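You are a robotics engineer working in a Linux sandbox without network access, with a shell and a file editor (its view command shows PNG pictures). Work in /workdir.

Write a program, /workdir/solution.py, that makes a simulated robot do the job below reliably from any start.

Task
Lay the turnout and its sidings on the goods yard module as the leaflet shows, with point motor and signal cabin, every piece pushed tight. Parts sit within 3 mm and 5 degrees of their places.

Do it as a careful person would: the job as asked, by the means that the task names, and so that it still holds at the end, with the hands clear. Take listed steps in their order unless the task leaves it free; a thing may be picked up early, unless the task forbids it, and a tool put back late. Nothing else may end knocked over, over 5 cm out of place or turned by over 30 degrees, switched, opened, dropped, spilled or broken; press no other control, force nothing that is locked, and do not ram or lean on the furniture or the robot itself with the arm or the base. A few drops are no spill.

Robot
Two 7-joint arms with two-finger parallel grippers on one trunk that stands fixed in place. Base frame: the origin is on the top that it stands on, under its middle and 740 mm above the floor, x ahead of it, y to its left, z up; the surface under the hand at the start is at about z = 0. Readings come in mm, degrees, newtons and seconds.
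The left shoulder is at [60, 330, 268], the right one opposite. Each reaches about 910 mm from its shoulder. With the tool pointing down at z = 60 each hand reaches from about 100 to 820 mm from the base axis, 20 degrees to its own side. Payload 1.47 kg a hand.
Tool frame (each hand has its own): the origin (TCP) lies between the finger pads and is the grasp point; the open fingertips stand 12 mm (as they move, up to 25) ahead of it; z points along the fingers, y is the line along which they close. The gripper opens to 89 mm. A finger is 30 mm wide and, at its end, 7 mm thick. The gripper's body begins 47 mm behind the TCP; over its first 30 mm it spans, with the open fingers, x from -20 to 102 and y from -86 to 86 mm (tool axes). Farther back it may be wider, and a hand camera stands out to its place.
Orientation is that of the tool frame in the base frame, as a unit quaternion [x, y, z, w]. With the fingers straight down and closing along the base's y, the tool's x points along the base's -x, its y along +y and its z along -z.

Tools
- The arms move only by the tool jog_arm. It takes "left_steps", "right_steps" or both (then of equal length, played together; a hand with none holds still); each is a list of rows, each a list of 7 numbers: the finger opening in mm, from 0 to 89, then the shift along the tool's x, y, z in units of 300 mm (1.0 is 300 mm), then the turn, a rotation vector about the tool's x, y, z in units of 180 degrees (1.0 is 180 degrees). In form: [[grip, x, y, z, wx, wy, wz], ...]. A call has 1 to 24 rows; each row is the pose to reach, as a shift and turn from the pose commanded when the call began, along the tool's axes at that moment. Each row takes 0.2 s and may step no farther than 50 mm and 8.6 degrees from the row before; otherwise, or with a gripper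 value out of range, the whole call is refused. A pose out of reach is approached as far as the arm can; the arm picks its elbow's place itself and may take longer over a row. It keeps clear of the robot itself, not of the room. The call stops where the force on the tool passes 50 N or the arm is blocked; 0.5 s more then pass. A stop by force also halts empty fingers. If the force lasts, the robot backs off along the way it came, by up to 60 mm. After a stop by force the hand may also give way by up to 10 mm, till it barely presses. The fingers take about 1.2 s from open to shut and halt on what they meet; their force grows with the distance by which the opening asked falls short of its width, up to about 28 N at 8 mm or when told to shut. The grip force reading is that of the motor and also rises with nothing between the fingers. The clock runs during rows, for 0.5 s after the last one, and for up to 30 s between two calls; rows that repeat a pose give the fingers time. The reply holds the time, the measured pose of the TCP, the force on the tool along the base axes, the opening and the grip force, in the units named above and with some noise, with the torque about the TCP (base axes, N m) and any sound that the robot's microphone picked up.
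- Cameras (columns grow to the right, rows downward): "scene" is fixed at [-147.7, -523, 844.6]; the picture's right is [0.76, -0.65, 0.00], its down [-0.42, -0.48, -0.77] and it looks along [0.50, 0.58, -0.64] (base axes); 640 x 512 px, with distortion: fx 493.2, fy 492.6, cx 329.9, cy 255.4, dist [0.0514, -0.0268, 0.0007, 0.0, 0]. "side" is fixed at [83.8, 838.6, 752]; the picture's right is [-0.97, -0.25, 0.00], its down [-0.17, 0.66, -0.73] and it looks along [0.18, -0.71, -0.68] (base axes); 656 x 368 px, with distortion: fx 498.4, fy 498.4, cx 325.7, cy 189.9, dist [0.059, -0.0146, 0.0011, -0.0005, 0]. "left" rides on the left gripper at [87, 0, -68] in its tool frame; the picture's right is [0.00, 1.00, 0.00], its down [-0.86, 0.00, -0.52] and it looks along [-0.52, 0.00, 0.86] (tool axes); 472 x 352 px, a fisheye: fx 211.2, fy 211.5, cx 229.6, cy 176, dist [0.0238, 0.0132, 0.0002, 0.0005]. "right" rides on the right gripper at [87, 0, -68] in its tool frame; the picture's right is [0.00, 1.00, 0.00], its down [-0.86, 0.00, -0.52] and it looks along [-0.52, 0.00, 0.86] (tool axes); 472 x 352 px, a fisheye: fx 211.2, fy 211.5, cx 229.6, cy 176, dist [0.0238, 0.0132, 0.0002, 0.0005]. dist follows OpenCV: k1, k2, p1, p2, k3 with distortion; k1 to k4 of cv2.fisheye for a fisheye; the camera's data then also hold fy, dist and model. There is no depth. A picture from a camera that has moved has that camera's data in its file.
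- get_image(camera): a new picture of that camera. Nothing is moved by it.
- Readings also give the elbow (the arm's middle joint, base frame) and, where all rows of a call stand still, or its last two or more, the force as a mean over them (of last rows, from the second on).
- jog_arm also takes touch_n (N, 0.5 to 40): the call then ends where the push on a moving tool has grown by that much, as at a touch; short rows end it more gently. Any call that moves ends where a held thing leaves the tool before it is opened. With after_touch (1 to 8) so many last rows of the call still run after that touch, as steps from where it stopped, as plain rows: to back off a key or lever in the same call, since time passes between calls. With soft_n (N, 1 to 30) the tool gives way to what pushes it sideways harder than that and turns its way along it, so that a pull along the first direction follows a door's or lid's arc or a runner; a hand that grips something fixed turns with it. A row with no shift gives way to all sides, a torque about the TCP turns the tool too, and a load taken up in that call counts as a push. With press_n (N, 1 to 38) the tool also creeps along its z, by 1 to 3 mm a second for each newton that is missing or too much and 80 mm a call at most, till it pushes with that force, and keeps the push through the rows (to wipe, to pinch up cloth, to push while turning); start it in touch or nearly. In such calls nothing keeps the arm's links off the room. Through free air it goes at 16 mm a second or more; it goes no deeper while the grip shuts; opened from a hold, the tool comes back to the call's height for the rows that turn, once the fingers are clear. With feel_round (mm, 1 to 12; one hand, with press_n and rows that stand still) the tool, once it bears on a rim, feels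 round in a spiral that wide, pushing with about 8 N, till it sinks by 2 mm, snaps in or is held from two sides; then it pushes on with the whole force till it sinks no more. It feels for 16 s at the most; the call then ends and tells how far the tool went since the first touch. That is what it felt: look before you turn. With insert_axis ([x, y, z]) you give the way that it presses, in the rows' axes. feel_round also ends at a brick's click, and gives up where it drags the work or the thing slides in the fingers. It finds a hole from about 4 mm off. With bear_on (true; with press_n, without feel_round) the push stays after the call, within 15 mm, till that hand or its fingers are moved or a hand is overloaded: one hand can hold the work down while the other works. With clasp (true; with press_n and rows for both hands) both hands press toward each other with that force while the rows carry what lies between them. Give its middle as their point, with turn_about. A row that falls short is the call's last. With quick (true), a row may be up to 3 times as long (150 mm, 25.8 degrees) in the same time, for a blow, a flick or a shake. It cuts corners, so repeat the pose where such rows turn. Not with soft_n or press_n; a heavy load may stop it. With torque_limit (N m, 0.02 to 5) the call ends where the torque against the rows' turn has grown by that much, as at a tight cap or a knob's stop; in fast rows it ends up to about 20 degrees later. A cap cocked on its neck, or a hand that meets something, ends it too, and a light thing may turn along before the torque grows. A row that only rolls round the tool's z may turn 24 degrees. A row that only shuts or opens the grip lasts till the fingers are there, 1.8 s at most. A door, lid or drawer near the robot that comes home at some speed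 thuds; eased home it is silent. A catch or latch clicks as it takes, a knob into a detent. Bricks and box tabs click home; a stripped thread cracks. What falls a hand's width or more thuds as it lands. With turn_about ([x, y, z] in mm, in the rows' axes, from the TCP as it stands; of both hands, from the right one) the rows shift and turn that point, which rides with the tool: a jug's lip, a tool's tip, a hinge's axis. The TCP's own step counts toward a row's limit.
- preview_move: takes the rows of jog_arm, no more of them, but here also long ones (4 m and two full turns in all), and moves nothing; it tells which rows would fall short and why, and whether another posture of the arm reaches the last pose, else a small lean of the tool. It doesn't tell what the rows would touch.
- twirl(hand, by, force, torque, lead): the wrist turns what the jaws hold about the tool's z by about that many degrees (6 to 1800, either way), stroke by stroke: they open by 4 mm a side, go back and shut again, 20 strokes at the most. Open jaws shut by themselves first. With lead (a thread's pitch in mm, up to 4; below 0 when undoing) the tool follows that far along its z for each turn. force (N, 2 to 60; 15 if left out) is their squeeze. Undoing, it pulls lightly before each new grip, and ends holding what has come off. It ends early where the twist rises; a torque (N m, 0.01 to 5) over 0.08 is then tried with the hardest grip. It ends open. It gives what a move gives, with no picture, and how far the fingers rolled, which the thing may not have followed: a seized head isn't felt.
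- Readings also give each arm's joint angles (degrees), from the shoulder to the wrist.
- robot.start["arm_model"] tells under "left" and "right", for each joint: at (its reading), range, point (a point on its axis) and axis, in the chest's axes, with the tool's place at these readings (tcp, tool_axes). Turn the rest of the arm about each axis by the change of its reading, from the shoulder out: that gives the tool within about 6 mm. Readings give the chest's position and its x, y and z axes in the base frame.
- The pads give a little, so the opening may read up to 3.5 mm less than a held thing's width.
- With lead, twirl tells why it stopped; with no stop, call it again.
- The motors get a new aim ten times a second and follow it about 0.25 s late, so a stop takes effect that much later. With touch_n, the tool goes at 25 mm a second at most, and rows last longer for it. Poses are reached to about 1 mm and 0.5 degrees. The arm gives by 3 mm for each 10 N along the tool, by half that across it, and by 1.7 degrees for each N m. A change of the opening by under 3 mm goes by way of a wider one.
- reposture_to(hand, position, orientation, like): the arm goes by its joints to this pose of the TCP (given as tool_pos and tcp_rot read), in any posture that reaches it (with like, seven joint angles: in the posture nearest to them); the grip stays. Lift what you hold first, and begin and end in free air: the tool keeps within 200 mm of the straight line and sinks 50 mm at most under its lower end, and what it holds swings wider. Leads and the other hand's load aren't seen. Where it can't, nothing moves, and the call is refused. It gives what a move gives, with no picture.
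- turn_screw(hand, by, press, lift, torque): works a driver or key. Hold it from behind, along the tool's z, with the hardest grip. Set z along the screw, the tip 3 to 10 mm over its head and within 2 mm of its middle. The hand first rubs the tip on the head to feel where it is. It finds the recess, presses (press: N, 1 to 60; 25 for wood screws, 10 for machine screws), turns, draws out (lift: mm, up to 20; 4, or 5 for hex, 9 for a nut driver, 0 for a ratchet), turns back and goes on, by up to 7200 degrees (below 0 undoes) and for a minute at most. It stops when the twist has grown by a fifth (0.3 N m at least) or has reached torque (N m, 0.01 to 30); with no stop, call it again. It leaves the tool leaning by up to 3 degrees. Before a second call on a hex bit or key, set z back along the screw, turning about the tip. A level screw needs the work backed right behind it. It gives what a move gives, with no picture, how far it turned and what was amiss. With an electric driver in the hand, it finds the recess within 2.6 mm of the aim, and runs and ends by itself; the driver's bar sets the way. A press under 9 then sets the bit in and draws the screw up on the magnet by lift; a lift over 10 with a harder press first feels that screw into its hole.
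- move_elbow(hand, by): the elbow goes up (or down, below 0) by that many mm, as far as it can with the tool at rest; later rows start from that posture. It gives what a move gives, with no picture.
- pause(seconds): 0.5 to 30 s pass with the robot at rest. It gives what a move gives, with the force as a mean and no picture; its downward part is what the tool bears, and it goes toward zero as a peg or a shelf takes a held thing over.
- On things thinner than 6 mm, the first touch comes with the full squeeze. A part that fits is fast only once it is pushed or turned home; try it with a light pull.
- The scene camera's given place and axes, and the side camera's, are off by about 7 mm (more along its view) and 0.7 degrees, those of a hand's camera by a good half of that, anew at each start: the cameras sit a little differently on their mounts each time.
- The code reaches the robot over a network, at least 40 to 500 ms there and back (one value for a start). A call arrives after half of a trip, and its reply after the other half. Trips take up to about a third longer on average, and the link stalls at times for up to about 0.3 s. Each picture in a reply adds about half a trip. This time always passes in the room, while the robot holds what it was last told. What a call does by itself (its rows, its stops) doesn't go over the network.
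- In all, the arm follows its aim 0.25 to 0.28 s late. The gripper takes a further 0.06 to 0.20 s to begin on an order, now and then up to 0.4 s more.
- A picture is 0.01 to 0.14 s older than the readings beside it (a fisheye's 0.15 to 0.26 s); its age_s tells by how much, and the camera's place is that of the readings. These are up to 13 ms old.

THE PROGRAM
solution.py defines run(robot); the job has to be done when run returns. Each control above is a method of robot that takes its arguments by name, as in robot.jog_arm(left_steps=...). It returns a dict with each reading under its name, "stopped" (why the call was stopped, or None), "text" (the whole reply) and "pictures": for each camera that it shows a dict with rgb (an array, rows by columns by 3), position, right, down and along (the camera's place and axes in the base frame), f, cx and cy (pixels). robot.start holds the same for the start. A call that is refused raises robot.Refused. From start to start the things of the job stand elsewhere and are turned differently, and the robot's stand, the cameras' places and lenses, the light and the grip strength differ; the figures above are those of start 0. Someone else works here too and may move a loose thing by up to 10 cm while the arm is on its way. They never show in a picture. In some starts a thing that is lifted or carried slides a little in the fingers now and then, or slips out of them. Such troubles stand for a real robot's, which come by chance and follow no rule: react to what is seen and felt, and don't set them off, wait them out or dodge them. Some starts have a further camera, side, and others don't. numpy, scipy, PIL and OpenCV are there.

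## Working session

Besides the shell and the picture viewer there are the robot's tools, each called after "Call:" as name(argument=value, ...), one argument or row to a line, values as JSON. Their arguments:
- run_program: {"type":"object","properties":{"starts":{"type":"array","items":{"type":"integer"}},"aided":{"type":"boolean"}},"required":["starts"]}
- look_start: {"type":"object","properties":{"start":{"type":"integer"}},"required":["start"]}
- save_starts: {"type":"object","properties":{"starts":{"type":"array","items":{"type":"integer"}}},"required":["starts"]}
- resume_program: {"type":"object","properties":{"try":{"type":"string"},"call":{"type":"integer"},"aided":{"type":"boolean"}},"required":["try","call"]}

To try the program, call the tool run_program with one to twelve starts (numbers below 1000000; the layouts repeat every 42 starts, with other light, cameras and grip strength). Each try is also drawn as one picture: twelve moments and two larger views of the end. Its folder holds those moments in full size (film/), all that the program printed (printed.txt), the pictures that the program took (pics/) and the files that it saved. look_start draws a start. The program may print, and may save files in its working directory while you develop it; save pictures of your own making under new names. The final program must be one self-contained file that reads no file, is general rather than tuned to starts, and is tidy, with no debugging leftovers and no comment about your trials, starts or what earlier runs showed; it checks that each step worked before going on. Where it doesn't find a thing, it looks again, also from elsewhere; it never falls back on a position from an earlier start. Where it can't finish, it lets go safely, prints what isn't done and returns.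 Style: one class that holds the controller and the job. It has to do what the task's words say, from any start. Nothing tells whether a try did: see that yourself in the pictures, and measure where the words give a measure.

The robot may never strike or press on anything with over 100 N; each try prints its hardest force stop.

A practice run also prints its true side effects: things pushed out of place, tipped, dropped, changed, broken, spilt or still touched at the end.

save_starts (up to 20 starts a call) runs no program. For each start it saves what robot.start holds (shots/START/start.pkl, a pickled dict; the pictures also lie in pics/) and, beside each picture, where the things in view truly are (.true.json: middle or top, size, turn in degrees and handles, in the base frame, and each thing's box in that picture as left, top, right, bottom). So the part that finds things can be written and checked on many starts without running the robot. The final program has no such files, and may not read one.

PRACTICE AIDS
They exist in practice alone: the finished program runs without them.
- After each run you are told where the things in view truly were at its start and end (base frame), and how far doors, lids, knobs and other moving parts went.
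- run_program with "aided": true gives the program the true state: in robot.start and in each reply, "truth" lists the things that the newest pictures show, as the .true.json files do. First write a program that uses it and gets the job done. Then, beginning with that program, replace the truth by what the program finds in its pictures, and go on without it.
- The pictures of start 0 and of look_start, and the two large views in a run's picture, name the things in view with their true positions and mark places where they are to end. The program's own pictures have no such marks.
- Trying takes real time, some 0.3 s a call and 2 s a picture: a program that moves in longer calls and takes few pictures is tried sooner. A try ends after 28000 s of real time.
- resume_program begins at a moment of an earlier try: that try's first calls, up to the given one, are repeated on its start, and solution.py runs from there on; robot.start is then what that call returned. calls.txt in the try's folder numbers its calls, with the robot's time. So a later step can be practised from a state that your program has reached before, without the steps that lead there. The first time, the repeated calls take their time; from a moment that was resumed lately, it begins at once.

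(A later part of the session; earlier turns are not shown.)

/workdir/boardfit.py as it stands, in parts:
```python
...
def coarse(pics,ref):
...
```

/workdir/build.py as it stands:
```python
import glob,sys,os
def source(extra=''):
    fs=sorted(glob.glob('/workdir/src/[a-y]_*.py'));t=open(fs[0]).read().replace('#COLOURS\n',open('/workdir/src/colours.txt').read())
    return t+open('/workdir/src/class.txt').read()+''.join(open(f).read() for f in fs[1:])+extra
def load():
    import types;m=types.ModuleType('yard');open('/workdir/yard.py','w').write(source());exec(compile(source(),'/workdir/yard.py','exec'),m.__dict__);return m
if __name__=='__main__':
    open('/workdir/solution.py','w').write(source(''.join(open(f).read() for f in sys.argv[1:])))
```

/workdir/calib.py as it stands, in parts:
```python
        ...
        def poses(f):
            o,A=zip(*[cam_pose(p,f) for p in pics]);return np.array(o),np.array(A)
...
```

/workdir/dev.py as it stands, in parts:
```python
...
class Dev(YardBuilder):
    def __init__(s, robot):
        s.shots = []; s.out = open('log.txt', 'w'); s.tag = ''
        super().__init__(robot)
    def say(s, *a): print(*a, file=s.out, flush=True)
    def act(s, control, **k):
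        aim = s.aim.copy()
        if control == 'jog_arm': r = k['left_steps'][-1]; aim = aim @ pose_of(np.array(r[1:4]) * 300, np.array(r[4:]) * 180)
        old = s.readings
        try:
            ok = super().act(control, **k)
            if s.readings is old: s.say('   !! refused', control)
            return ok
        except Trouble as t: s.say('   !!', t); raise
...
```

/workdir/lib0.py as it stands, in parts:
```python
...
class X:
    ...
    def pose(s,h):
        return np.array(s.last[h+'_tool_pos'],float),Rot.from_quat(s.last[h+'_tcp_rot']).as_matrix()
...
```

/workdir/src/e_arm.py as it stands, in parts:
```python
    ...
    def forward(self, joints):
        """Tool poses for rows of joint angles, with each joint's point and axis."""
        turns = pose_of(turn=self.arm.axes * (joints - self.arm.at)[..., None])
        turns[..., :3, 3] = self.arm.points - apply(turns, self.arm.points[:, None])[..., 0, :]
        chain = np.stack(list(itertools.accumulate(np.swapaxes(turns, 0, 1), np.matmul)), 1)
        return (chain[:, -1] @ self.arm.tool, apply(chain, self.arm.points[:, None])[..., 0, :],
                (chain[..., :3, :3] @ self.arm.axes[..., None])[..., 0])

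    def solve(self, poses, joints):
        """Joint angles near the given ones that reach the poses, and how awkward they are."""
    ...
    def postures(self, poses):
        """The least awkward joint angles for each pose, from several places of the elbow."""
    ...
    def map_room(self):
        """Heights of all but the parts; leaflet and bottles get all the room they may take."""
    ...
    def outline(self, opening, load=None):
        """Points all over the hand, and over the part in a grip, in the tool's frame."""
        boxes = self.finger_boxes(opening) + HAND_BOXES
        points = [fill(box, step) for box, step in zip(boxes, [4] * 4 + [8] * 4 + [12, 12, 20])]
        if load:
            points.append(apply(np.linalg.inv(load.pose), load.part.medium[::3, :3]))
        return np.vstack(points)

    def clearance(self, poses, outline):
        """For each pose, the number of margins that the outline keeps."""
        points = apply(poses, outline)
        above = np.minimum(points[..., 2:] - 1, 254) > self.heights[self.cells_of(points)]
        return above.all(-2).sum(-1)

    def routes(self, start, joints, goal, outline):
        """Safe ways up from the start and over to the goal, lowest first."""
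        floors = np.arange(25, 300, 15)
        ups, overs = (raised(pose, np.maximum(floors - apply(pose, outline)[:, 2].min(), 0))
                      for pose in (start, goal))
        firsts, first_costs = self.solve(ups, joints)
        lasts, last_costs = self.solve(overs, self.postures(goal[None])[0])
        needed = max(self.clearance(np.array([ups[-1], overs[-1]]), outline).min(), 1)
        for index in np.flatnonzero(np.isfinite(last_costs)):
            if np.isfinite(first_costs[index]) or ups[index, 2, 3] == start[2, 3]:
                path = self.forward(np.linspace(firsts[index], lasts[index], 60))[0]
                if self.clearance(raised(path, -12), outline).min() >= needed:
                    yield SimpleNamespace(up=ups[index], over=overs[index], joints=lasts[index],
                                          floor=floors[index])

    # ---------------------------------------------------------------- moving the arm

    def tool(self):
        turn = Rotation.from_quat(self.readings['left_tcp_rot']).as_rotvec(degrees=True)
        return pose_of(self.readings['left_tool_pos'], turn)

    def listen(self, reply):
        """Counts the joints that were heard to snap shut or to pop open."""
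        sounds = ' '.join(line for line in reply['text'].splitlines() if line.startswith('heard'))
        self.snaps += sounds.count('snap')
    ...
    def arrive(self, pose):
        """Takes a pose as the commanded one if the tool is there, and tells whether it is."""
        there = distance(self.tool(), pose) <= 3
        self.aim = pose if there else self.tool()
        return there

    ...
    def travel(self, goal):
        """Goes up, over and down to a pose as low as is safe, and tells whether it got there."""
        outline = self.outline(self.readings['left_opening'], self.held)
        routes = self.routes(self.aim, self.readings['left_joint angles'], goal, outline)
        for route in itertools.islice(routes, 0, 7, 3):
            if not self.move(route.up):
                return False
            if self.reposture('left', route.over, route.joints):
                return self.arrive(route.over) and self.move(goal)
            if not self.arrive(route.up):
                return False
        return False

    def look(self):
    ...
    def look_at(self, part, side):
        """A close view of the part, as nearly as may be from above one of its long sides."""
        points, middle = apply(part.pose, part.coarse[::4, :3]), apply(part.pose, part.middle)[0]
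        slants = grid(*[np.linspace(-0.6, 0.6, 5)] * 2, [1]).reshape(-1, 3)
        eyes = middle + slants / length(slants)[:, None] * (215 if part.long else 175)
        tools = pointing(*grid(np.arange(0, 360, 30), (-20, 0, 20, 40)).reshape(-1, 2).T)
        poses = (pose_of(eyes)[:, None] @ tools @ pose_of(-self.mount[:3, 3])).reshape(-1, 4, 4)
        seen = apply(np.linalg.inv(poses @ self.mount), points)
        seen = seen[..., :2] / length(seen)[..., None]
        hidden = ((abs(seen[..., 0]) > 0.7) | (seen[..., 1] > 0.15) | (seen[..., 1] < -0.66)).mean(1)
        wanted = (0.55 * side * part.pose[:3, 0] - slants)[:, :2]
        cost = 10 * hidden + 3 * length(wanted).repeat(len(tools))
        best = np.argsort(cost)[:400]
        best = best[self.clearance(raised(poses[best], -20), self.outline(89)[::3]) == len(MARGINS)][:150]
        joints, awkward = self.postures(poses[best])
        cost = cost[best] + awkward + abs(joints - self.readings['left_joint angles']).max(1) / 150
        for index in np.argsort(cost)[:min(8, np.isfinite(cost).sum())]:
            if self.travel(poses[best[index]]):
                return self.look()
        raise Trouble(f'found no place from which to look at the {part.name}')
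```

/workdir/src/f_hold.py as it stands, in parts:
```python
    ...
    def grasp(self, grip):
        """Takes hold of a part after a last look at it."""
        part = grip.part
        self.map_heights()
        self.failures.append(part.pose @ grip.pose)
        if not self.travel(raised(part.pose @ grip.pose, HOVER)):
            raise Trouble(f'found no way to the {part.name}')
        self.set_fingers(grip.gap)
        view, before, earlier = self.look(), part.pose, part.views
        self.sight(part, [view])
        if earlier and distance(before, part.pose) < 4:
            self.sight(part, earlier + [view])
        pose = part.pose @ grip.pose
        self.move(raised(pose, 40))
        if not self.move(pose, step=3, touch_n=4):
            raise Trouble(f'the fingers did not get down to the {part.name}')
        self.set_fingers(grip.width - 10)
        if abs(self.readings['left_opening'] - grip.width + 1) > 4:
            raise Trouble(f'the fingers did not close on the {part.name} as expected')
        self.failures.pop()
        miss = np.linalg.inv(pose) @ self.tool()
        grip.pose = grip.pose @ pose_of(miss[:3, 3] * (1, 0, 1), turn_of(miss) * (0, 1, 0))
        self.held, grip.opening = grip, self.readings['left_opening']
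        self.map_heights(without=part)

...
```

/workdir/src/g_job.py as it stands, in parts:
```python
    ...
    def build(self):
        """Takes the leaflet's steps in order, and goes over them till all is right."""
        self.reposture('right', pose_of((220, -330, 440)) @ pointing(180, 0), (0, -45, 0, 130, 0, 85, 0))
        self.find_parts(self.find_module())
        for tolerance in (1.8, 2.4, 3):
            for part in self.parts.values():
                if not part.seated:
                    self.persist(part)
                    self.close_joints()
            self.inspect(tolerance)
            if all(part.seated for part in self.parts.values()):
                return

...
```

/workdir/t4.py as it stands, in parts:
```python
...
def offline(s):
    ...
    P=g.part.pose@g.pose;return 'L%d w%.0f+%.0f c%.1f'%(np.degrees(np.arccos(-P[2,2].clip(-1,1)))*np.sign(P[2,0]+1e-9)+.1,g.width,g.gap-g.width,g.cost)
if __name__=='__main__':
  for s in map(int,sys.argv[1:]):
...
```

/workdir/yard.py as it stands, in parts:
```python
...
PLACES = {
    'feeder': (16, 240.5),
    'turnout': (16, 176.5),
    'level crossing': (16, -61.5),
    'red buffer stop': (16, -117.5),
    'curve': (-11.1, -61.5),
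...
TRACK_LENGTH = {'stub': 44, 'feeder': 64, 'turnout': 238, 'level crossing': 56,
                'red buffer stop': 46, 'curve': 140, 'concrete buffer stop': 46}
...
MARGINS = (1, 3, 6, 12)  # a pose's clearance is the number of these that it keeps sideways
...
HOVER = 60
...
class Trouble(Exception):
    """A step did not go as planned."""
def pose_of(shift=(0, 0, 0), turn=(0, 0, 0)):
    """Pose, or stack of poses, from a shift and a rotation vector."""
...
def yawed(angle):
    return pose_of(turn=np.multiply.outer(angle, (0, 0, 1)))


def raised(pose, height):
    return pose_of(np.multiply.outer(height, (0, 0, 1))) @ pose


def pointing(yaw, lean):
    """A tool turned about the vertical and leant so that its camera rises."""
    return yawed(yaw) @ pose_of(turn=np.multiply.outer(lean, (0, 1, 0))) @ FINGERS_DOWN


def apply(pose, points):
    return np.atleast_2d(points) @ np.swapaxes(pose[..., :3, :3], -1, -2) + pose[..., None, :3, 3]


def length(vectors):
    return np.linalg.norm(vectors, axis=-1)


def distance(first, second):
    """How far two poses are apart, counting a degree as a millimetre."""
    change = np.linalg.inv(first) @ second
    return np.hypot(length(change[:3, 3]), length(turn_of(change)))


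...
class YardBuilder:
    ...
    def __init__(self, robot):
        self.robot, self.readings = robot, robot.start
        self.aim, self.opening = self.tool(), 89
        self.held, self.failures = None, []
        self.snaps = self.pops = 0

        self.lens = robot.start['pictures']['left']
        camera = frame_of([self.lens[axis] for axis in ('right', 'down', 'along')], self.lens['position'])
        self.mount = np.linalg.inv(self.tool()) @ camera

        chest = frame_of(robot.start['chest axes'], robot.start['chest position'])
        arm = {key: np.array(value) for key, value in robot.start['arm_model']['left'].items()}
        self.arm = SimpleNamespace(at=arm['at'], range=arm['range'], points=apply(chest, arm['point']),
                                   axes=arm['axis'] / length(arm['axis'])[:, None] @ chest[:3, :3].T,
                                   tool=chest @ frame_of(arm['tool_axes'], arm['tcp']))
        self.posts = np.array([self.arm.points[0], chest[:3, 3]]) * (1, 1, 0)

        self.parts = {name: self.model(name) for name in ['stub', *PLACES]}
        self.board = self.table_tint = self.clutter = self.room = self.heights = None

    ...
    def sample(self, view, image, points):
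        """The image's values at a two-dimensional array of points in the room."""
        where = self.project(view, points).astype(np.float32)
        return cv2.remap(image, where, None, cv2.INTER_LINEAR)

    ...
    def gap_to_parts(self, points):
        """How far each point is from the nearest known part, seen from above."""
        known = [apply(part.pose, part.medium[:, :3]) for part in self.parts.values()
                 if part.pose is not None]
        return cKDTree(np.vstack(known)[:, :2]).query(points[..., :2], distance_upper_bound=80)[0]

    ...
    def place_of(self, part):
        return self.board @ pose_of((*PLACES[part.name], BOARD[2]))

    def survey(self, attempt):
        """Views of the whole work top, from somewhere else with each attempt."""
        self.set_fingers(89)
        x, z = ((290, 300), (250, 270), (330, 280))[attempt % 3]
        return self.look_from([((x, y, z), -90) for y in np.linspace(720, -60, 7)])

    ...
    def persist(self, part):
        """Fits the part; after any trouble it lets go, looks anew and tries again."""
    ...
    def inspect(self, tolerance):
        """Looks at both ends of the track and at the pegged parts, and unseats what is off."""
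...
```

View /workdir/v/m.png

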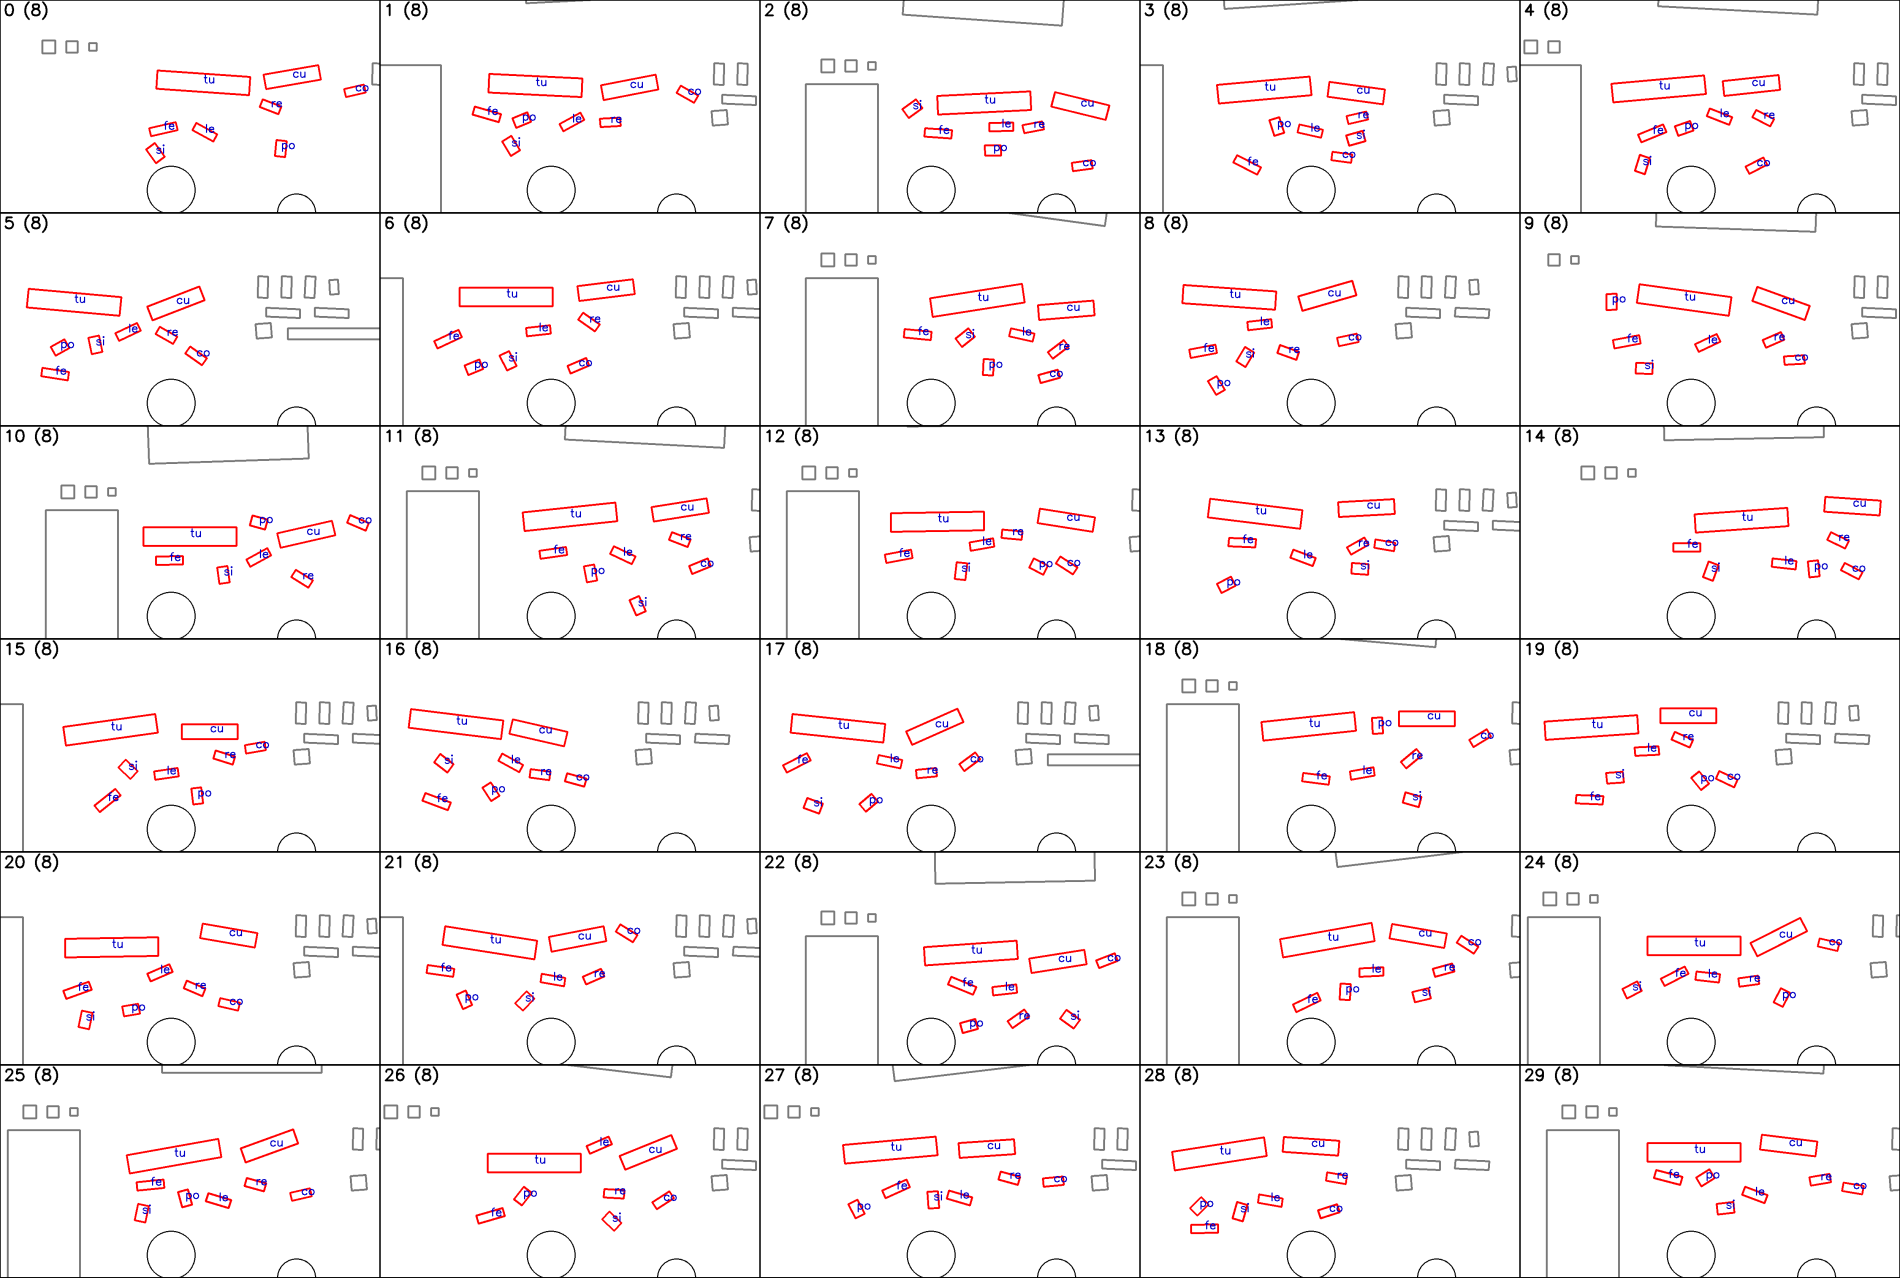

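```bash
cd /workdir; python - <<'E'
import re
def sub(f,a,b):
    t=open(f).read(); assert t.count(a)==1,(f,a,t.count(a)); open(f,'w').write(t.replace(a,b))
sub('src/f_hold.py','''        if not self.travel(raised(part.pose @ grip.pose, HOVER)):
            raise Trouble(f'found no way to the {part.name}')
        self.set_fingers(grip.gap)
''','''        self.set_fingers(grip.gap)
        if not self.travel(raised(part.pose @ grip.pose, HOVER)):
            raise Trouble(f'found no way to the {part.name}')
''')
sub('src/e_arm.py','''        best = best[self.clearance(raised(poses[best], -20), self.outline(89)[::3]) == len(MARGINS)][:150]
''','''        hand = np.vstack([self.outline(opening)[::5] for opening in (25, 55, 89)])
        best = best[self.clearance(raised(poses[best], -20), hand) == len(MARGINS)][:150]
''')
sub('src/class.txt','''        self.posts = np.array([self.arm.points[0], chest[:3, 3]]) * (1, 1, 0)
''','''        other_shoulder = robot.start['arm_model']['right']['point'][0]
        self.posts = np.vstack([self.arm.points[0], apply(chest, [(0, 0, 0), other_shoulder])])
        self.posts[:, 2] = 0
''')
E
cat > mock.py <<'E'
# kinematic mock: planning only
from t4 import *
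import random
class Mock(YardBuilder):
    def setj(s,j):
        T=s.forward(np.array([j],float))[0][0]
        s.readings=dict(s.readings);s.readings.update({'left_joint angles':list(j),'left_tool_pos':T[:3,3],'left_tcp_rot':Rot.from_matrix(T[:3,:3]).as_quat()})
    def act(s,c,**k): return True
    def move(s,pose,step=30,**o):
        if o.get('touch_n')==10:
            s.snaps+=1
            if s.held.part.name in TRACK_LENGTH: pose=s.place_of(s.held.part)@s.held.pose
        j,c=s.solve(pose[None],s.readings['left_joint angles'])
        if distance(s.forward(j)[0][0],pose)>1: s.log.append('REACH');return False
        s.setj(j[0]);s.aim=pose;return True
    def reposture(s,h,pose,j):
        s.setj(j);s.high=max(s.high,pose[2,3] if s.held else 0);return True
    def travel(s,g):
        ok=super().travel(g)
        if not ok: s.log.append('noway')
        return ok
    def set_fingers(s,o):
        s.opening=o;s.readings=dict(s.readings,left_opening=max(o,s.w))
    def grasp(s,g):
        s.w=g.width;s.cost=max(s.cost,g.cost)
        if distance(g.target,s.place_of(g.part))>40:s.log.append('aside '+g.part.name[:3])
        try: super().grasp(g)
        finally: s.w=0
    def look(s): return None
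    def sight(s,*a,**k): pass
    def find_rest(s,*a): pass
    def find_parts(s,*a): s.map_room()
    def fit(s,p,unsure):
        try: super().fit(p,unsure)
        except Trouble as t: s.log.append(str(t));raise
def scatter(b,rnd,n):
    for name in rnd.sample(list(PLACES),n):
        p=b.parts[name];old=p.pose;p.pose=None
        for _ in range(200):
            a=rnd.uniform(0,6.28);r=rnd.uniform(30,100);c=pose_of(apply(old,p.middle)[0])
            q=pose_of((r*np.cos(a),r*np.sin(a),0))@c@yawed(rnd.uniform(-30,30))@np.linalg.inv(c)@old;P=apply(q,p.coarse[:,:3])
            if b.gap_to_parts(P).min()>12 and length(P[:,None,:2]-b.posts[:,:2]).min()>78 and P[:,0].max()<b.board[0,3]-70 and P[:,0].min()>70: old=q;break
        p.pose=old
    b.map_room()
if __name__=='__main__':
  import io,contextlib
  for s in map(int,sys.argv[1:]):
    b=offline(s%42);b.__class__=Mock;b.log=[];b.w=b.high=b.cost=0;t=time.time()
    if s>=42: scatter(b,random.Random(s),4)
    b.setj(b.readings['left_joint angles']);b.aim=b.tool();b.survey(0)
    try:
        with contextlib.redirect_stdout(io.StringIO()):
            for n in PLACES: b.persist(b.parts[n])
        b.inspect(2)
    except Trouble as e: b.log.append('FAIL '+str(e))
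    print(s,'%.0fs high %.0f cost %.1f'%(time.time()-t,b.high,b.cost),*b.log,sep=' | ',flush=True)
E
nproc; export OMP_NUM_THREADS=1; (python mock.py 23 22 0 1 2 3 4 5 6 7 8 9 10 11 12 > /tmp/m1 2>&1 &  python mock.py 13 14 15 16 17 18 19 20 21 24 25 26 27 28 29 > /tmp/m2 2>&1; wait); cat /tmp/m1 /tmp/m2
```

```text
2
Still running in the background as job /tmp/bash_jobs.1000/930bc3d34d1f (pid 24330).
```

```bash
cat /tmp/m1 /tmp/m2
```

```text
23 | 58s high 96 cost 6.4 | aside poi
22 | 46s high 85 cost 7.8 | aside poi
0 | 47s high 96 cost 7.4
1 | 34s high 104 cost 6.4 | aside poi
2 | 36s high 101 cost 7.6 | noway | noway | noway
3 | 31s high 87 cost 5.2
4 | 34s high 85 cost 5.2
5 | 42s high 83 cost 5.2
6 | 36s high 87 cost 8.2
7 | 37s high 86 cost 5.2
8 | 42s high 83 cost 6.1
9 | 42s high 119 cost 6.6 | aside poi
10 | 31s high 85 cost 5.2
11 | 49s high 96 cost 6.6 | noway | noway | aside poi | noway | found no way to the signal cabin | noway | noway
13 | 50s high 83 cost 5.2 | noway
14 | 41s high 85 cost 5.2 | noway | found no way to the point motor
15 | 35s high 83 cost 5.2 | aside poi
16 | 29s high 85 cost 5.2
17 | 29s high 89 cost 5.2
18 | 34s high 96 cost 5.2
19 | 32s high 131 cost 5.7
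20 | 42s high 89 cost 5.2 | noway | aside poi
21 | 37s high 83 cost 5.2
24 | 42s high 100 cost 5.2
25 | 50s high 100 cost 5.2 | aside poi | noway | found no way to the signal cabin
26 | 41s high 85 cost 5.2 | noway | noway
27 | 43s high 86 cost 6.6 | aside poi
28 | 32s high 83 cost 5.2
```

```bash
cd /workdir; cat /tmp/m1 /tmp/m2 | tail -3; python - <<'E'
def sub(f,a,b):
    t=open(f).read(); assert t.count(a)==1,(f,a,t.count(a)); open(f,'w').write(t.replace(a,b))
t=open('src/e_arm.py').read()
i=t.index('    def routes(');j=t.index('    # ---------------------------------------------------------------- moving the arm')
t=t[:i]+'''    def routes(self, start, joints, goal, outline):
        """Safe ways from the start to the goal: the lowest first, and last those round the posts.

        A way leads straight up and out, by the joints to the goal's side, then in and down.
        """
        floors = np.arange(25, 300, 15)
        ends = np.array([raised(pose, np.maximum(floors - apply(pose, outline)[:, 2].min(), 0))
                         for pose in (start, goal)])
        needed = max(self.clearance(ends[:, -1], outline).min(), 1)
        for out in (0, 60, 120):
            outward = pose_of(np.linspace(0, (out, 0, 0), out // 10 + 1))
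            firsts, first_costs = self.solve(outward[-1] @ ends[0], joints)
            lasts, last_costs = self.solve(outward[-1] @ ends[1], self.postures(goal[None])[0])
            for index in np.flatnonzero(np.isfinite(last_costs)):
                up, over = ends[:, index]
                if np.isfinite(first_costs[index]) or distance(outward[-1] @ up, start) < 1:
                    swing = self.forward(np.linspace(firsts[index], lasts[index], 60))[0]
                    path = np.concatenate([outward @ up, swing, outward @ over])
                    if self.clearance(raised(path, -12), outline).min() >= needed:
                        yield SimpleNamespace(leave=[up, outward[-1] @ up], joints=lasts[index],
                                              enter=[outward[-1] @ over, over, goal],
                                              floor=floors[index])

'''+t[j:]
open('src/e_arm.py','w').write(t)
sub('src/e_arm.py','''            if not self.move(route.up):
                return False
            if self.reposture('left', route.over, route.joints):
                return self.arrive(route.over) and self.move(goal)
            if not self.arrive(route.up):
                return False
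        return False
''','''            if not all(map(self.move, route.leave)):
                return False
            if self.reposture('left', route.enter[0], route.joints):
                return self.arrive(route.enter[0]) and all(map(self.move, route.enter))
            if not (self.arrive(route.leave[1]) and self.move(route.leave[0])):
                return False
        return False
''')
E
export OMP_NUM_THREADS=1; (python mock.py 2 11 13 14 > /tmp/m1 2>&1 &  python mock.py 20 25 26 12 29 > /tmp/m2 2>&1; wait); cat /tmp/m1 /tmp/m2
```

```text
27 | 43s high 86 cost 6.6 | aside poi
28 | 32s high 83 cost 5.2
29 | 46s high 96 cost 5.3 | aside poi
2 | 47s high 101 cost 7.6 | noway | noway | noway
11 | 80s high 96 cost 6.6 | noway | noway | aside poi
13 | 60s high 83 cost 5.2 | noway
14 | 60s high 83 cost 5.2 | REACH
20 | 55s high 89 cost 5.2 | noway | aside poi
25 | 70s high 96 cost 5.2 | aside poi
26 | 61s high 85 cost 5.2 | noway | noway
12 | 56s high 101 cost 5.2
29 | 67s high 96 cost 5.3 | aside poi
```

```bash
cd /workdir; python - <<'E'
t=open('mock.py').read()
t=t.replace("if not ok: s.log.append('noway')","if not ok: s.log.append('noway %s from %s to %s'%(sys._getframe(1).f_code.co_name,s.aim[:3,3].round(),g[:3,3].round()))")
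t=t.replace("s.log.append('REACH')","s.log.append('REACH %s %s %s'%(sys._getframe(1).f_code.co_name,pose[:3,3].round(),j.round()))")
t=t.replace("s.log.append('aside '+g.part.name[:3])","s.log.append('aside %s %.1f'%(g.part.name[:3],g.cost))")
open('mock.py','w').write(t)
E
export OMP_NUM_THREADS=1; (python mock.py 2 11 13  > /tmp/m1 2>&1 &  python mock.py 20 14 26 > /tmp/m2 2>&1; wait); cat /tmp/m1 /tmp/m2
```

```text
2 | 55s high 101 cost 7.6 | noway look_at from [362. -65. 100.] to [  27. -150.   77.] | noway look_at from [362. -65. 100.] to [  45. -123.   84.] | noway look_at from [247.  81.  89.] to [ 46. 167.  50.]
11 | 80s high 96 cost 6.6 | noway look_at from [412. -15. 100.] to [  94. -144.   77.] | noway look_at from [412. -15. 100.] to [ 125. -127.   63.] | aside poi 2.8
13 | 54s high 83 cost 5.2 | noway look_at from [493. 530.  91.] to [ 74. 190.  62.]
20 | 62s high 89 cost 5.2 | noway look_at from [412. 187. 100.] to [ 46. 173.  52.] | aside poi 2.8
14 | 59s high 83 cost 5.2 | REACH release [485. 278.  96.] [[ 48.   4. -24. 148.  90. -10. -69.]]
26 | 56s high 85 cost 5.2 | noway look_at from [123.  78. 113.] to [ 43. 202.  58.] | noway look_at from [123.  78. 113.] to [ 13. 184.  72.]
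```

```bash
cd /workdir; python - <<'E'
def sub(f,a,b):
    t=open(f).read(); assert t.count(a)==1,(f,a,t.count(a)); open(f,'w').write(t.replace(a,b))
sub('src/e_arm.py','''        cost = 10 * hidden + 3 * length(wanted).repeat(len(tools))
''','''        cramped = np.maximum(200 - length(poses[:, None, :2, 3] - self.posts[:, :2]).min(1), 0)
        cost = 10 * hidden + 3 * length(wanted).repeat(len(tools)) + cramped / 60
''')
sub('src/g_job.py','''        self.reposture('right', pose_of((220, -330, 440)) @ pointing(180, 0), (0, -45, 0, 130, 0, 85, 0))
''','''        parked = pose_of((190, -420, 440)) @ pointing(145, 0)
        self.reposture('right', parked, (35, -45, 0, 130, 0, 85, 0))
''')
t=open('dev.py').read()
t=t.replace('''        super().__init__(robot)
''','''        super().__init__(robot)
        class Spy:
            Refused = robot.Refused
            def __getattr__(_, n):
                def call(**k):
                    try: return getattr(robot, n)(**k)
                    except robot.Refused as e: s.say('   ??', k.get('position') and np.round(k['position']), str(e)[:200]); raise
                return call
        s.robot = Spy()
''',1)
open('dev.py','w').write(t)
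E
python - <<'E'
import pickle,numpy as np
st=pickle.load(open('/workdir/shots/0/start.pkl','rb'))
for h in ('left','right'): print(st['arm_model'][h]['axis'][0],st['arm_model'][h]['range'],st['arm_model'][h]['point'][0])
E
export OMP_NUM_THREADS=1; (timeout 560 python mock.py 44 53 55 62 68 64 65 42 > /tmp/m1 2>&1 & timeout 560 python mock.py 43 45 46 47 48 49 50 51 > /tmp/m2 2>&1; wait); cat /tmp/m1 /tmp/m2
```

```text
[0.0, 0.0, -1.0] [[-175.0, 175.0], [-116.0, 118.0], [-175.0, 175.0], [-3.0, 181.0], [-175.0, 175.0], [-95.0, 178.0], [-175.0, 175.0]] [60.0, 330.0, 0.0]
[0.0, 0.0, 1.0] [[-175.0, 175.0], [-116.0, 118.0], [-175.0, 175.0], [-3.0, 181.0], [-175.0, 175.0], [-95.0, 178.0], [-175.0, 175.0]] [60.0, -330.0, 0.0]
44 | 54s high 86 cost 7.6 | noway look_at from [362. -65. 100.] to [  27. -150.   77.]
53 | 59s high 130 cost 6.6 | noway look_at from [412. -15. 100.] to [  94. -144.   77.] | noway look_at from [412. -15. 100.] to [ 125. -127.   63.] | aside poi 2.9
55 | 34s high 101 cost 5.2 | noway look_at from [493. 530.  91.] to [ -2. 185.  62.] | noway look_at from [493. 530.  91.] to [  2. 174.  62.] | noway look_at from [493. 530.  91.] to [ 41. 174.  80.] | noway look_at from [493. 530.  91.] to [-27. 200.  72.]
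62 | 37s high 89 cost 5.2 | noway look_at from [412. 187. 100.] to [ 46. 173.  52.] | aside poi 2.8
68 | 35s high 86 cost 5.2
64 | 47s high 85 cost 7.8 | noway look_at from [185. 170.  64.] to [-45. 200.  64.] | noway look_at from [185. 170.  64.] to [ 25. 181.  61.] | noway look_at from [185. 170.  64.] to [ 28. 169.  61.] | noway look_at from [185. 170.  64.] to [-17. 229.  50.] | aside poi 6.1
65 | 41s high 96 cost 6.4 | aside poi 4.5
42 | 33s high 96 cost 5.5
43 | 63s high 104 cost 6.4 | aside poi 2.2
45 | 48s high 87 cost 5.2
46 | 30s high 85 cost 5.2
47 | 41s high 87 cost 5.2 | noway look_at from [412. 287. 100.] to [205. 359.  84.] | aside con 4.6
48 | 36s high 85 cost 5.2
49 | 34s high 86 cost 5.2
50 | 33s high 83 cost 6.1
51 | 31s high 96 cost 5.2
```

```bash
cd /workdir; python - <<'E'
def sub(f,a,b):
    t=open(f).read(); assert t.count(a)==1,(f,a,t.count(a)); open(f,'w').write(t.replace(a,b))
sub('src/e_arm.py','''        cramped = np.maximum(200 - length(poses[:, None, :2, 3] - self.posts[:, :2]).min(1), 0)
        cost = 10 * hidden + 3 * length(wanted).repeat(len(tools)) + cramped / 60
''','''        cramped = np.maximum(180 - poses[:, 0, 3], 0) / 50
        cost = 10 * hidden + 3 * length(wanted).repeat(len(tools)) + cramped
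''')
sub('src/g_job.py','(35, -45, 0, 130','(-35, -45, 0, 130')
E
export OMP_NUM_THREADS=1; (timeout 560 python mock.py 44 53 55  > /tmp/m1 2>&1 & timeout 560 python mock.py 62 64 26 > /tmp/m2 2>&1; wait); cat /tmp/m1 /tmp/m2; python build.py dev.py
```

```text
44 | 38s high 86 cost 7.6
53 | 39s high 130 cost 6.6 | aside poi 2.9
55 | 42s high 101 cost 5.2
62 | 40s high 89 cost 5.2 | aside poi 2.8
64 | 37s high 85 cost 7.8 | aside poi 6.1
26 | 40s high 85 cost 5.2
```

Call:
run_program(
  starts=[23,2,11,9,14,25],
)

```text
start 23: the program ran to its end; ended at 183 s after 69 calls; force stops 0; side effects: none; picture: runs/024_start23/film.png
truly, at the start (base frame, mm): feeder track section middle [164.0, 341.0, 10.0], turned 26.0 degrees; turnout section middle [328.0, 287.0, 9.0], turned 10.0 degrees; level crossing section middle [244.0, 171.0, 9.0], turned 2.0 degrees; red buffer stop middle [249.0, -19.0, 13.0], turned 15.0 degrees; curved track section middle [339.0, 48.0, 9.0], turned -10.0 degrees; concrete buffer stop middle [316.0, -82.0, 14.0], turned -33.0 degrees; point motor middle [192.0, 240.0, 9.0], turned 177.0 degrees; signal cabin middle [183.0, 39.0, 23.0], turned 104.0 degrees; oil bottle middle [437.0, 536.0, 36.0], turned -90.0 degrees; swab tube middle [437.0, 591.0, 43.0], turned -90.0 degrees; rail cleaner bottle middle [437.0, 652.0, 48.0], turned -90.0 degrees; goods yard leaflet middle [642.0, 64.0, 133.0], turned -83.0 degrees; grey cleaning caddy middle [187.0, 615.0, 12.0], turned -90.0 degrees; pier footing middle [365.0, -212.0, 11.0], turned -91.0 degrees; stone abutment middle [250.0, -214.0, 31.0], turned 94.0 degrees; red polishing cloth middle [478.0, 821.0, 21.0]
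truly, at the end (base frame, mm): feeder track section middle [164.0, 341.0, 10.0], turned 26.0 degrees; turnout section middle [328.0, 287.0, 9.0], turned 10.0 degrees; level crossing section middle [244.0, 171.0, 9.0], turned 2.0 degrees; red buffer stop middle [249.0, -19.0, 13.0], turned 15.0 degrees; curved track section middle [339.0, 48.0, 9.0], turned -10.0 degrees; concrete buffer stop middle [316.0, -82.0, 14.0], turned -33.0 degrees; point motor middle [192.0, 240.0, 9.0], turned 177.0 degrees; signal cabin middle [183.0, 39.0, 23.0], turned 104.0 degrees; grey cleaning caddy middle [187.0, 615.0, 12.0], turned -90.0 degrees; oil bottle middle [437.0, 536.0, 36.0], turned -90.0 degrees; swab tube middle [437.0, 591.0, 43.0], turned -90.0 degrees; rail cleaner bottle middle [437.0, 652.0, 48.0], turned -90.0 degrees; track deck middle [242.0, -457.0, 8.0], turned -90.0 degrees; girder span middle [297.0, -393.0, 8.0], turned -92.0 degrees
Looking again: found no way to the feeder.
Looking again: the feeder was not found.
Looking again: the feeder was not found.
Looking again: the feeder was not found.
Looking again: the feeder was not found.
Giving up: the feeder could not be fitted.
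Not done: feeder, turnout, level crossing, red buffer stop, curve, concrete buffer stop, point motor, signal cabin.

start 2: the program ran to its end; ended at 562 s after 308 calls; force stops 0; side effects: none; picture: runs/024_start2/film.png
truly, at the start (base frame, mm): feeder track section middle [209.0, 311.0, 10.0], turned -4.0 degrees; turnout section middle [289.0, 190.0, 9.0], turned 3.0 degrees; level crossing section middle [226.0, 145.0, 9.0], turned 1.0 degrees; red buffer stop middle [225.0, 61.0, 13.0], turned 11.0 degrees; curved track section middle [281.0, -63.0, 9.0], turned -14.0 degrees; concrete buffer stop middle [124.0, -68.0, 14.0], turned 8.0 degrees; point motor middle [164.0, 167.0, 9.0], turned 91.0 degrees; signal cabin middle [274.0, 379.0, 23.0], turned -55.0 degrees; swab tube middle [387.0, 541.0, 43.0], turned -90.0 degrees; oil bottle middle [387.0, 486.0, 36.0], turned -90.0 degrees; rail cleaner bottle middle [387.0, 602.0, 48.0], turned -90.0 degrees; goods yard leaflet middle [603.0, 188.0, 133.0], turned -94.0 degrees; red polishing cloth middle [428.0, 770.0, 21.0]; grey cleaning caddy middle [137.0, 565.0, 12.0], turned -90.0 degrees; pier footing middle [315.0, -263.0, 11.0], turned -91.0 degrees
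truly, at the end (base frame, mm): feeder track section middle [406.0, 329.0, 22.0], turned 0.0 degrees; turnout section middle [392.0, 178.0, 21.0], turned 0.0 degrees; level crossing section middle [406.0, 31.0, 21.0], turned 0.0 degrees; red buffer stop middle [406.0, -20.0, 25.0], turned 0.0 degrees; curved track section middle [370.0, -11.0, 21.0], turned 0.0 degrees; concrete buffer stop middle [362.0, -104.0, 26.0], turned 0.0 degrees; point motor middle [433.0, 278.0, 21.0], turned -90.0 degrees; signal cabin middle [358.0, 322.0, 35.0], turned -90.0 degrees; oil bottle middle [387.0, 486.0, 36.0], turned -90.0 degrees; swab tube middle [387.0, 541.0, 43.0], turned -90.0 degrees; rail cleaner bottle middle [387.0, 602.0, 48.0], turned -90.0 degrees; goods yard leaflet middle [603.0, 188.0, 133.0], turned -94.0 degrees; grey cleaning caddy middle [137.0, 565.0, 12.0], turned -90.0 degrees; red polishing cloth middle [428.0, 770.0, 21.0]; girder span middle [247.0, -444.0, 8.0], turned -93.0 degrees; stone abutment middle [200.0, -264.0, 31.0], turned 94.0 degrees
The goods yard is laid.

start 11: the program ran to its end; ended at 733 s after 412 calls; force stops 0; side effects: none; picture: runs/024_start11/film.png
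truly, at the start (base frame, mm): feeder track section middle [226.0, 324.0, 10.0], turned 8.0 degrees; turnout section middle [321.0, 280.0, 9.0], turned 6.0 degrees; level crossing section middle [220.0, 141.0, 9.0], turned -25.0 degrees; red buffer stop middle [261.0, -9.0, 13.0], turned -21.0 degrees; curved track section middle [339.0, -10.0, 9.0], turned 9.0 degrees; concrete buffer stop middle [191.0, -62.0, 14.0], turned 22.0 degrees; point motor middle [172.0, 226.0, 9.0], turned -169.0 degrees; signal cabin middle [87.0, 102.0, 23.0], turned -156.0 degrees; goods yard leaflet middle [610.0, 79.0, 133.0], turned -93.0 degrees; oil bottle middle [437.0, 536.0, 36.0], turned -90.0 degrees; swab tube middle [437.0, 591.0, 43.0], turned -90.0 degrees; grey cleaning caddy middle [187.0, 615.0, 12.0], turned -90.0 degrees; rail cleaner bottle middle [437.0, 652.0, 48.0], turned -90.0 degrees; pier footing middle [365.0, -212.0, 11.0], turned -91.0 degrees; stone abutment middle [250.0, -214.0, 31.0], turned 94.0 degrees; pier footing middle [365.0, -274.0, 11.0], turned -91.0 degrees
truly, at the end (base frame, mm): feeder track section middle [456.0, 379.0, 22.0], turned 0.0 degrees; turnout section middle [442.0, 228.0, 21.0], turned 0.0 degrees; level crossing section middle [456.0, 81.0, 21.0], turned 0.0 degrees; red buffer stop middle [456.0, 30.0, 25.0], turned 0.0 degrees; curved track section middle [420.0, 39.0, 21.0], turned 0.0 degrees; concrete buffer stop middle [411.0, -54.0, 26.0], turned 0.0 degrees; point motor middle [483.0, 328.0, 21.0], turned -90.0 degrees; signal cabin middle [408.0, 373.0, 35.0], turned -90.0 degrees; oil bottle middle [437.0, 536.0, 36.0], turned -90.0 degrees; goods yard leaflet middle [610.0, 79.0, 133.0], turned -93.0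 degrees; swab tube middle [437.0, 591.0, 43.0], turned -90.0 degrees; rail cleaner bottle middle [437.0, 652.0, 48.0], turned -90.0 degrees; grey cleaning caddy middle [187.0, 615.0, 12.0], turned -90.0 degrees; track deck middle [242.0, -457.0, 8.0], turned -90.0 degrees; girder span middle [297.0, -393.0, 8.0], turned -92.0 degrees
Looking again: the turnout slipped out of the fingers.
Looking again: the curve slipped out of the fingers.
The goods yard is laid.

start 9: the program ran to its end; ended at 581 s after 334 calls; force stops 0; side effects: none; picture: runs/024_start9/film.png
truly, at the start (base frame, mm): feeder track section middle [221.0, 499.0, 10.0], turned 11.0 degrees; turnout section middle [331.0, 348.0, 9.0], turned -8.0 degrees; level crossing section middle [218.0, 286.0, 9.0], turned 26.0 degrees; red buffer stop middle [226.0, 113.0, 13.0], turned 24.0 degrees; curved track section middle [322.0, 93.0, 9.0], turned -20.0 degrees; concrete buffer stop middle [173.0, 58.0, 14.0], turned 3.0 degrees; point motor middle [326.0, 539.0, 9.0], turned -179.0 degrees; signal cabin middle [151.0, 453.0, 23.0], turned -91.0 degrees; goods yard leaflet middle [614.0, 209.0, 133.0], turned -92.0 degrees; pier footing middle [365.0, -113.0, 11.0], turned -91.0 degrees; oil bottle middle [437.0, 636.0, 36.0], turned -90.0 degrees; pier footing middle [365.0, -174.0, 11.0], turned -91.0 degrees; stone abutment middle [250.0, -114.0, 31.0], turned 94.0 degrees; swab tube middle [437.0, 691.0, 43.0], turned -90.0 degrees; girder span middle [297.0, -165.0, 8.0], turned -92.0 degrees; pier footing middle [365.0, -237.0, 11.0], turned -93.0 degrees
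truly, at the end (base frame, mm): feeder track section middle [456.0, 479.0, 22.0], turned 0.0 degrees; turnout section middle [442.0, 328.0, 21.0], turned 0.0 degrees; level crossing section middle [456.0, 181.0, 21.0], turned 0.0 degrees; red buffer stop middle [455.0, 130.0, 25.0], turned 0.0 degrees; curved track section middle [420.0, 139.0, 21.0], turned 0.0 degrees; concrete buffer stop middle [411.0, 46.0, 26.0], turned 0.0 degrees; point motor middle [483.0, 428.0, 21.0], turned -90.0 degrees; signal cabin middle [408.0, 472.0, 35.0], turned -90.0 degrees; goods yard leaflet middle [614.0, 209.0, 133.0], turned -92.0 degrees; oil bottle middle [437.0, 636.0, 36.0], turned -90.0 degrees; swab tube middle [437.0, 691.0, 43.0], turned -90.0 degrees; rail cleaner bottle middle [437.0, 752.0, 48.0], turned -90.0 degrees; grey cleaning caddy middle [187.0, 715.0, 12.0], turned -90.0 degrees; track deck middle [242.0, -357.0, 8.0], turned -90.0 degrees; girder span middle [297.0, -421.0, 8.0], turned -92.0 degrees
The goods yard is laid.

start 14: the program ran to its end; ended at 568 s after 326 calls; force stops 0; side effects: none; picture: runs/024_start14/film.png
truly, at the start (base frame, mm): feeder track section middle [241.0, 341.0, 10.0], turned 0.0 degrees; turnout section middle [312.0, 197.0, 9.0], turned 4.0 degrees; level crossing section middle [197.0, 85.0, 9.0], turned -6.0 degrees; red buffer stop middle [259.0, -57.0, 13.0], turned -26.0 degrees; curved track section middle [349.0, -95.0, 9.0], turned -4.0 degrees; concrete buffer stop middle [178.0, -93.0, 14.0], turned -27.0 degrees; point motor middle [184.0, 7.0, 9.0], turned -174.0 degrees; signal cabin middle [178.0, 278.0, 23.0], turned 159.0 degrees; oil bottle middle [437.0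, 486.0, 36.0], turned -90.0 degrees; swab tube middle [437.0, 541.0, 43.0], turned -90.0 degrees; rail cleaner bottle middle [437.0, 602.0, 48.0], turned -90.0 degrees; goods yard leaflet middle [623.0, 192.0, 133.0], turned -89.0 degrees; pier footing middle [365.0, -262.0, 11.0], turned -91.0 degrees; stone abutment middle [250.0, -264.0, 31.0], turned 94.0 degrees; pier footing middle [365.0, -324.0, 11.0], turned -91.0 degrees; girder span middle [297.0, -315.0, 8.0], turned -92.0 degrees
truly, at the end (base frame, mm): feeder track section middle [456.0, 329.0, 22.0], turned 0.0 degrees; turnout section middle [442.0, 178.0, 21.0], turned 0.0 degrees; level crossing section middle [456.0, 31.0, 21.0], turned 0.0 degrees; red buffer stop middle [455.0, -20.0, 25.0], turned 0.0 degrees; curved track section middle [420.0, -11.0, 21.0], turned 0.0 degrees; concrete buffer stop middle [411.0, -104.0, 26.0], turned 0.0 degrees; point motor middle [483.0, 278.0, 21.0], turned -90.0 degrees; signal cabin middle [408.0, 323.0, 35.0], turned -90.0 degrees; goods yard leaflet middle [623.0, 192.0, 133.0], turned -89.0 degrees; oil bottle middle [437.0, 486.0, 36.0], turned -90.0 degrees; swab tube middle [437.0, 541.0, 43.0], turned -90.0 degrees; rail cleaner bottle middle [437.0, 602.0, 48.0], turned -90.0 degrees; grey cleaning caddy middle [187.0, 565.0, 12.0], turned -90.0 degrees; track deck middle [242.0, -507.0, 8.0], turned -90.0 degrees; stone abutment middle [250.0, -264.0, 31.0], turned 94.0 degrees; girder span middle [297.0, -443.0, 8.0], turned -92.0 degrees
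The goods yard is laid.

start 25: the program ran to its end; ended at 629 s after 377 calls; force stops 0; side effects: none; picture: runs/024_start25/film.png
truly, at the start (base frame, mm): feeder track section middle [244.0, 384.0, 10.0], turned 6.0 degrees; turnout section middle [320.0, 322.0, 9.0], turned 10.0 degrees; level crossing section middle [203.0, 205.0, 9.0], turned -17.0 degrees; red buffer stop middle [245.0, 108.0, 13.0], turned -15.0 degrees; curved track section middle [347.0, 71.0, 9.0], turned 20.0 degrees; concrete buffer stop middle [219.0, -12.0, 14.0], turned 13.0 degrees; point motor middle [209.0, 293.0, 9.0], turned -165.0 degrees; signal cabin middle [170.0, 407.0, 23.0], turned 168.0 degrees; goods yard leaflet middle [636.0, 144.0, 133.0], turned -90.0 degrees; oil bottle middle [437.0, 586.0, 36.0], turned -90.0 degrees; swab tube middle [437.0, 641.0, 43.0], turned -90.0 degrees; rail cleaner bottle middle [437.0, 702.0, 48.0], turned -90.0 degrees; pier footing middle [365.0, -162.0, 11.0], turned -91.0 degrees; stone abutment middle [250.0, -164.0, 31.0], turned 94.0 degrees; pier footing middle [365.0, -224.0, 11.0], turned -91.0 degrees; grey cleaning caddy middle [187.0, 665.0, 12.0], turned -90.0 degrees
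truly, at the end (base frame, mm): feeder track section middle [456.0, 429.0, 22.0], turned 0.0 degrees; turnout section middle [442.0, 278.0, 21.0], turned 0.0 degrees; level crossing section middle [456.0, 131.0, 21.0], turned 0.0 degrees; red buffer stop middle [456.0, 80.0, 25.0], turned 0.0 degrees; curved track section middle [420.0, 89.0, 21.0], turned 0.0 degrees; concrete buffer stop middle [412.0, -4.0, 26.0], turned 0.0 degrees; point motor middle [483.0, 378.0, 21.0], turned -90.0 degrees; signal cabin middle [408.0, 423.0, 35.0], turned -90.0 degrees; oil bottle middle [437.0, 586.0, 36.0], turned -90.0 degrees; goods yard leaflet middle [636.0, 144.0, 133.0], turned -90.0 degrees; swab tube middle [437.0, 641.0, 43.0], turned -90.0 degrees; rail cleaner bottle middle [437.0, 702.0, 48.0], turned -90.0 degrees; grey cleaning caddy middle [187.0, 665.0, 12.0], turned -90.0 degrees; track deck middle [242.0, -407.0, 8.0], turned -90.0 degrees
Looking again: the signal cabin slipped out of the fingers.
The goods yard is laid.
```

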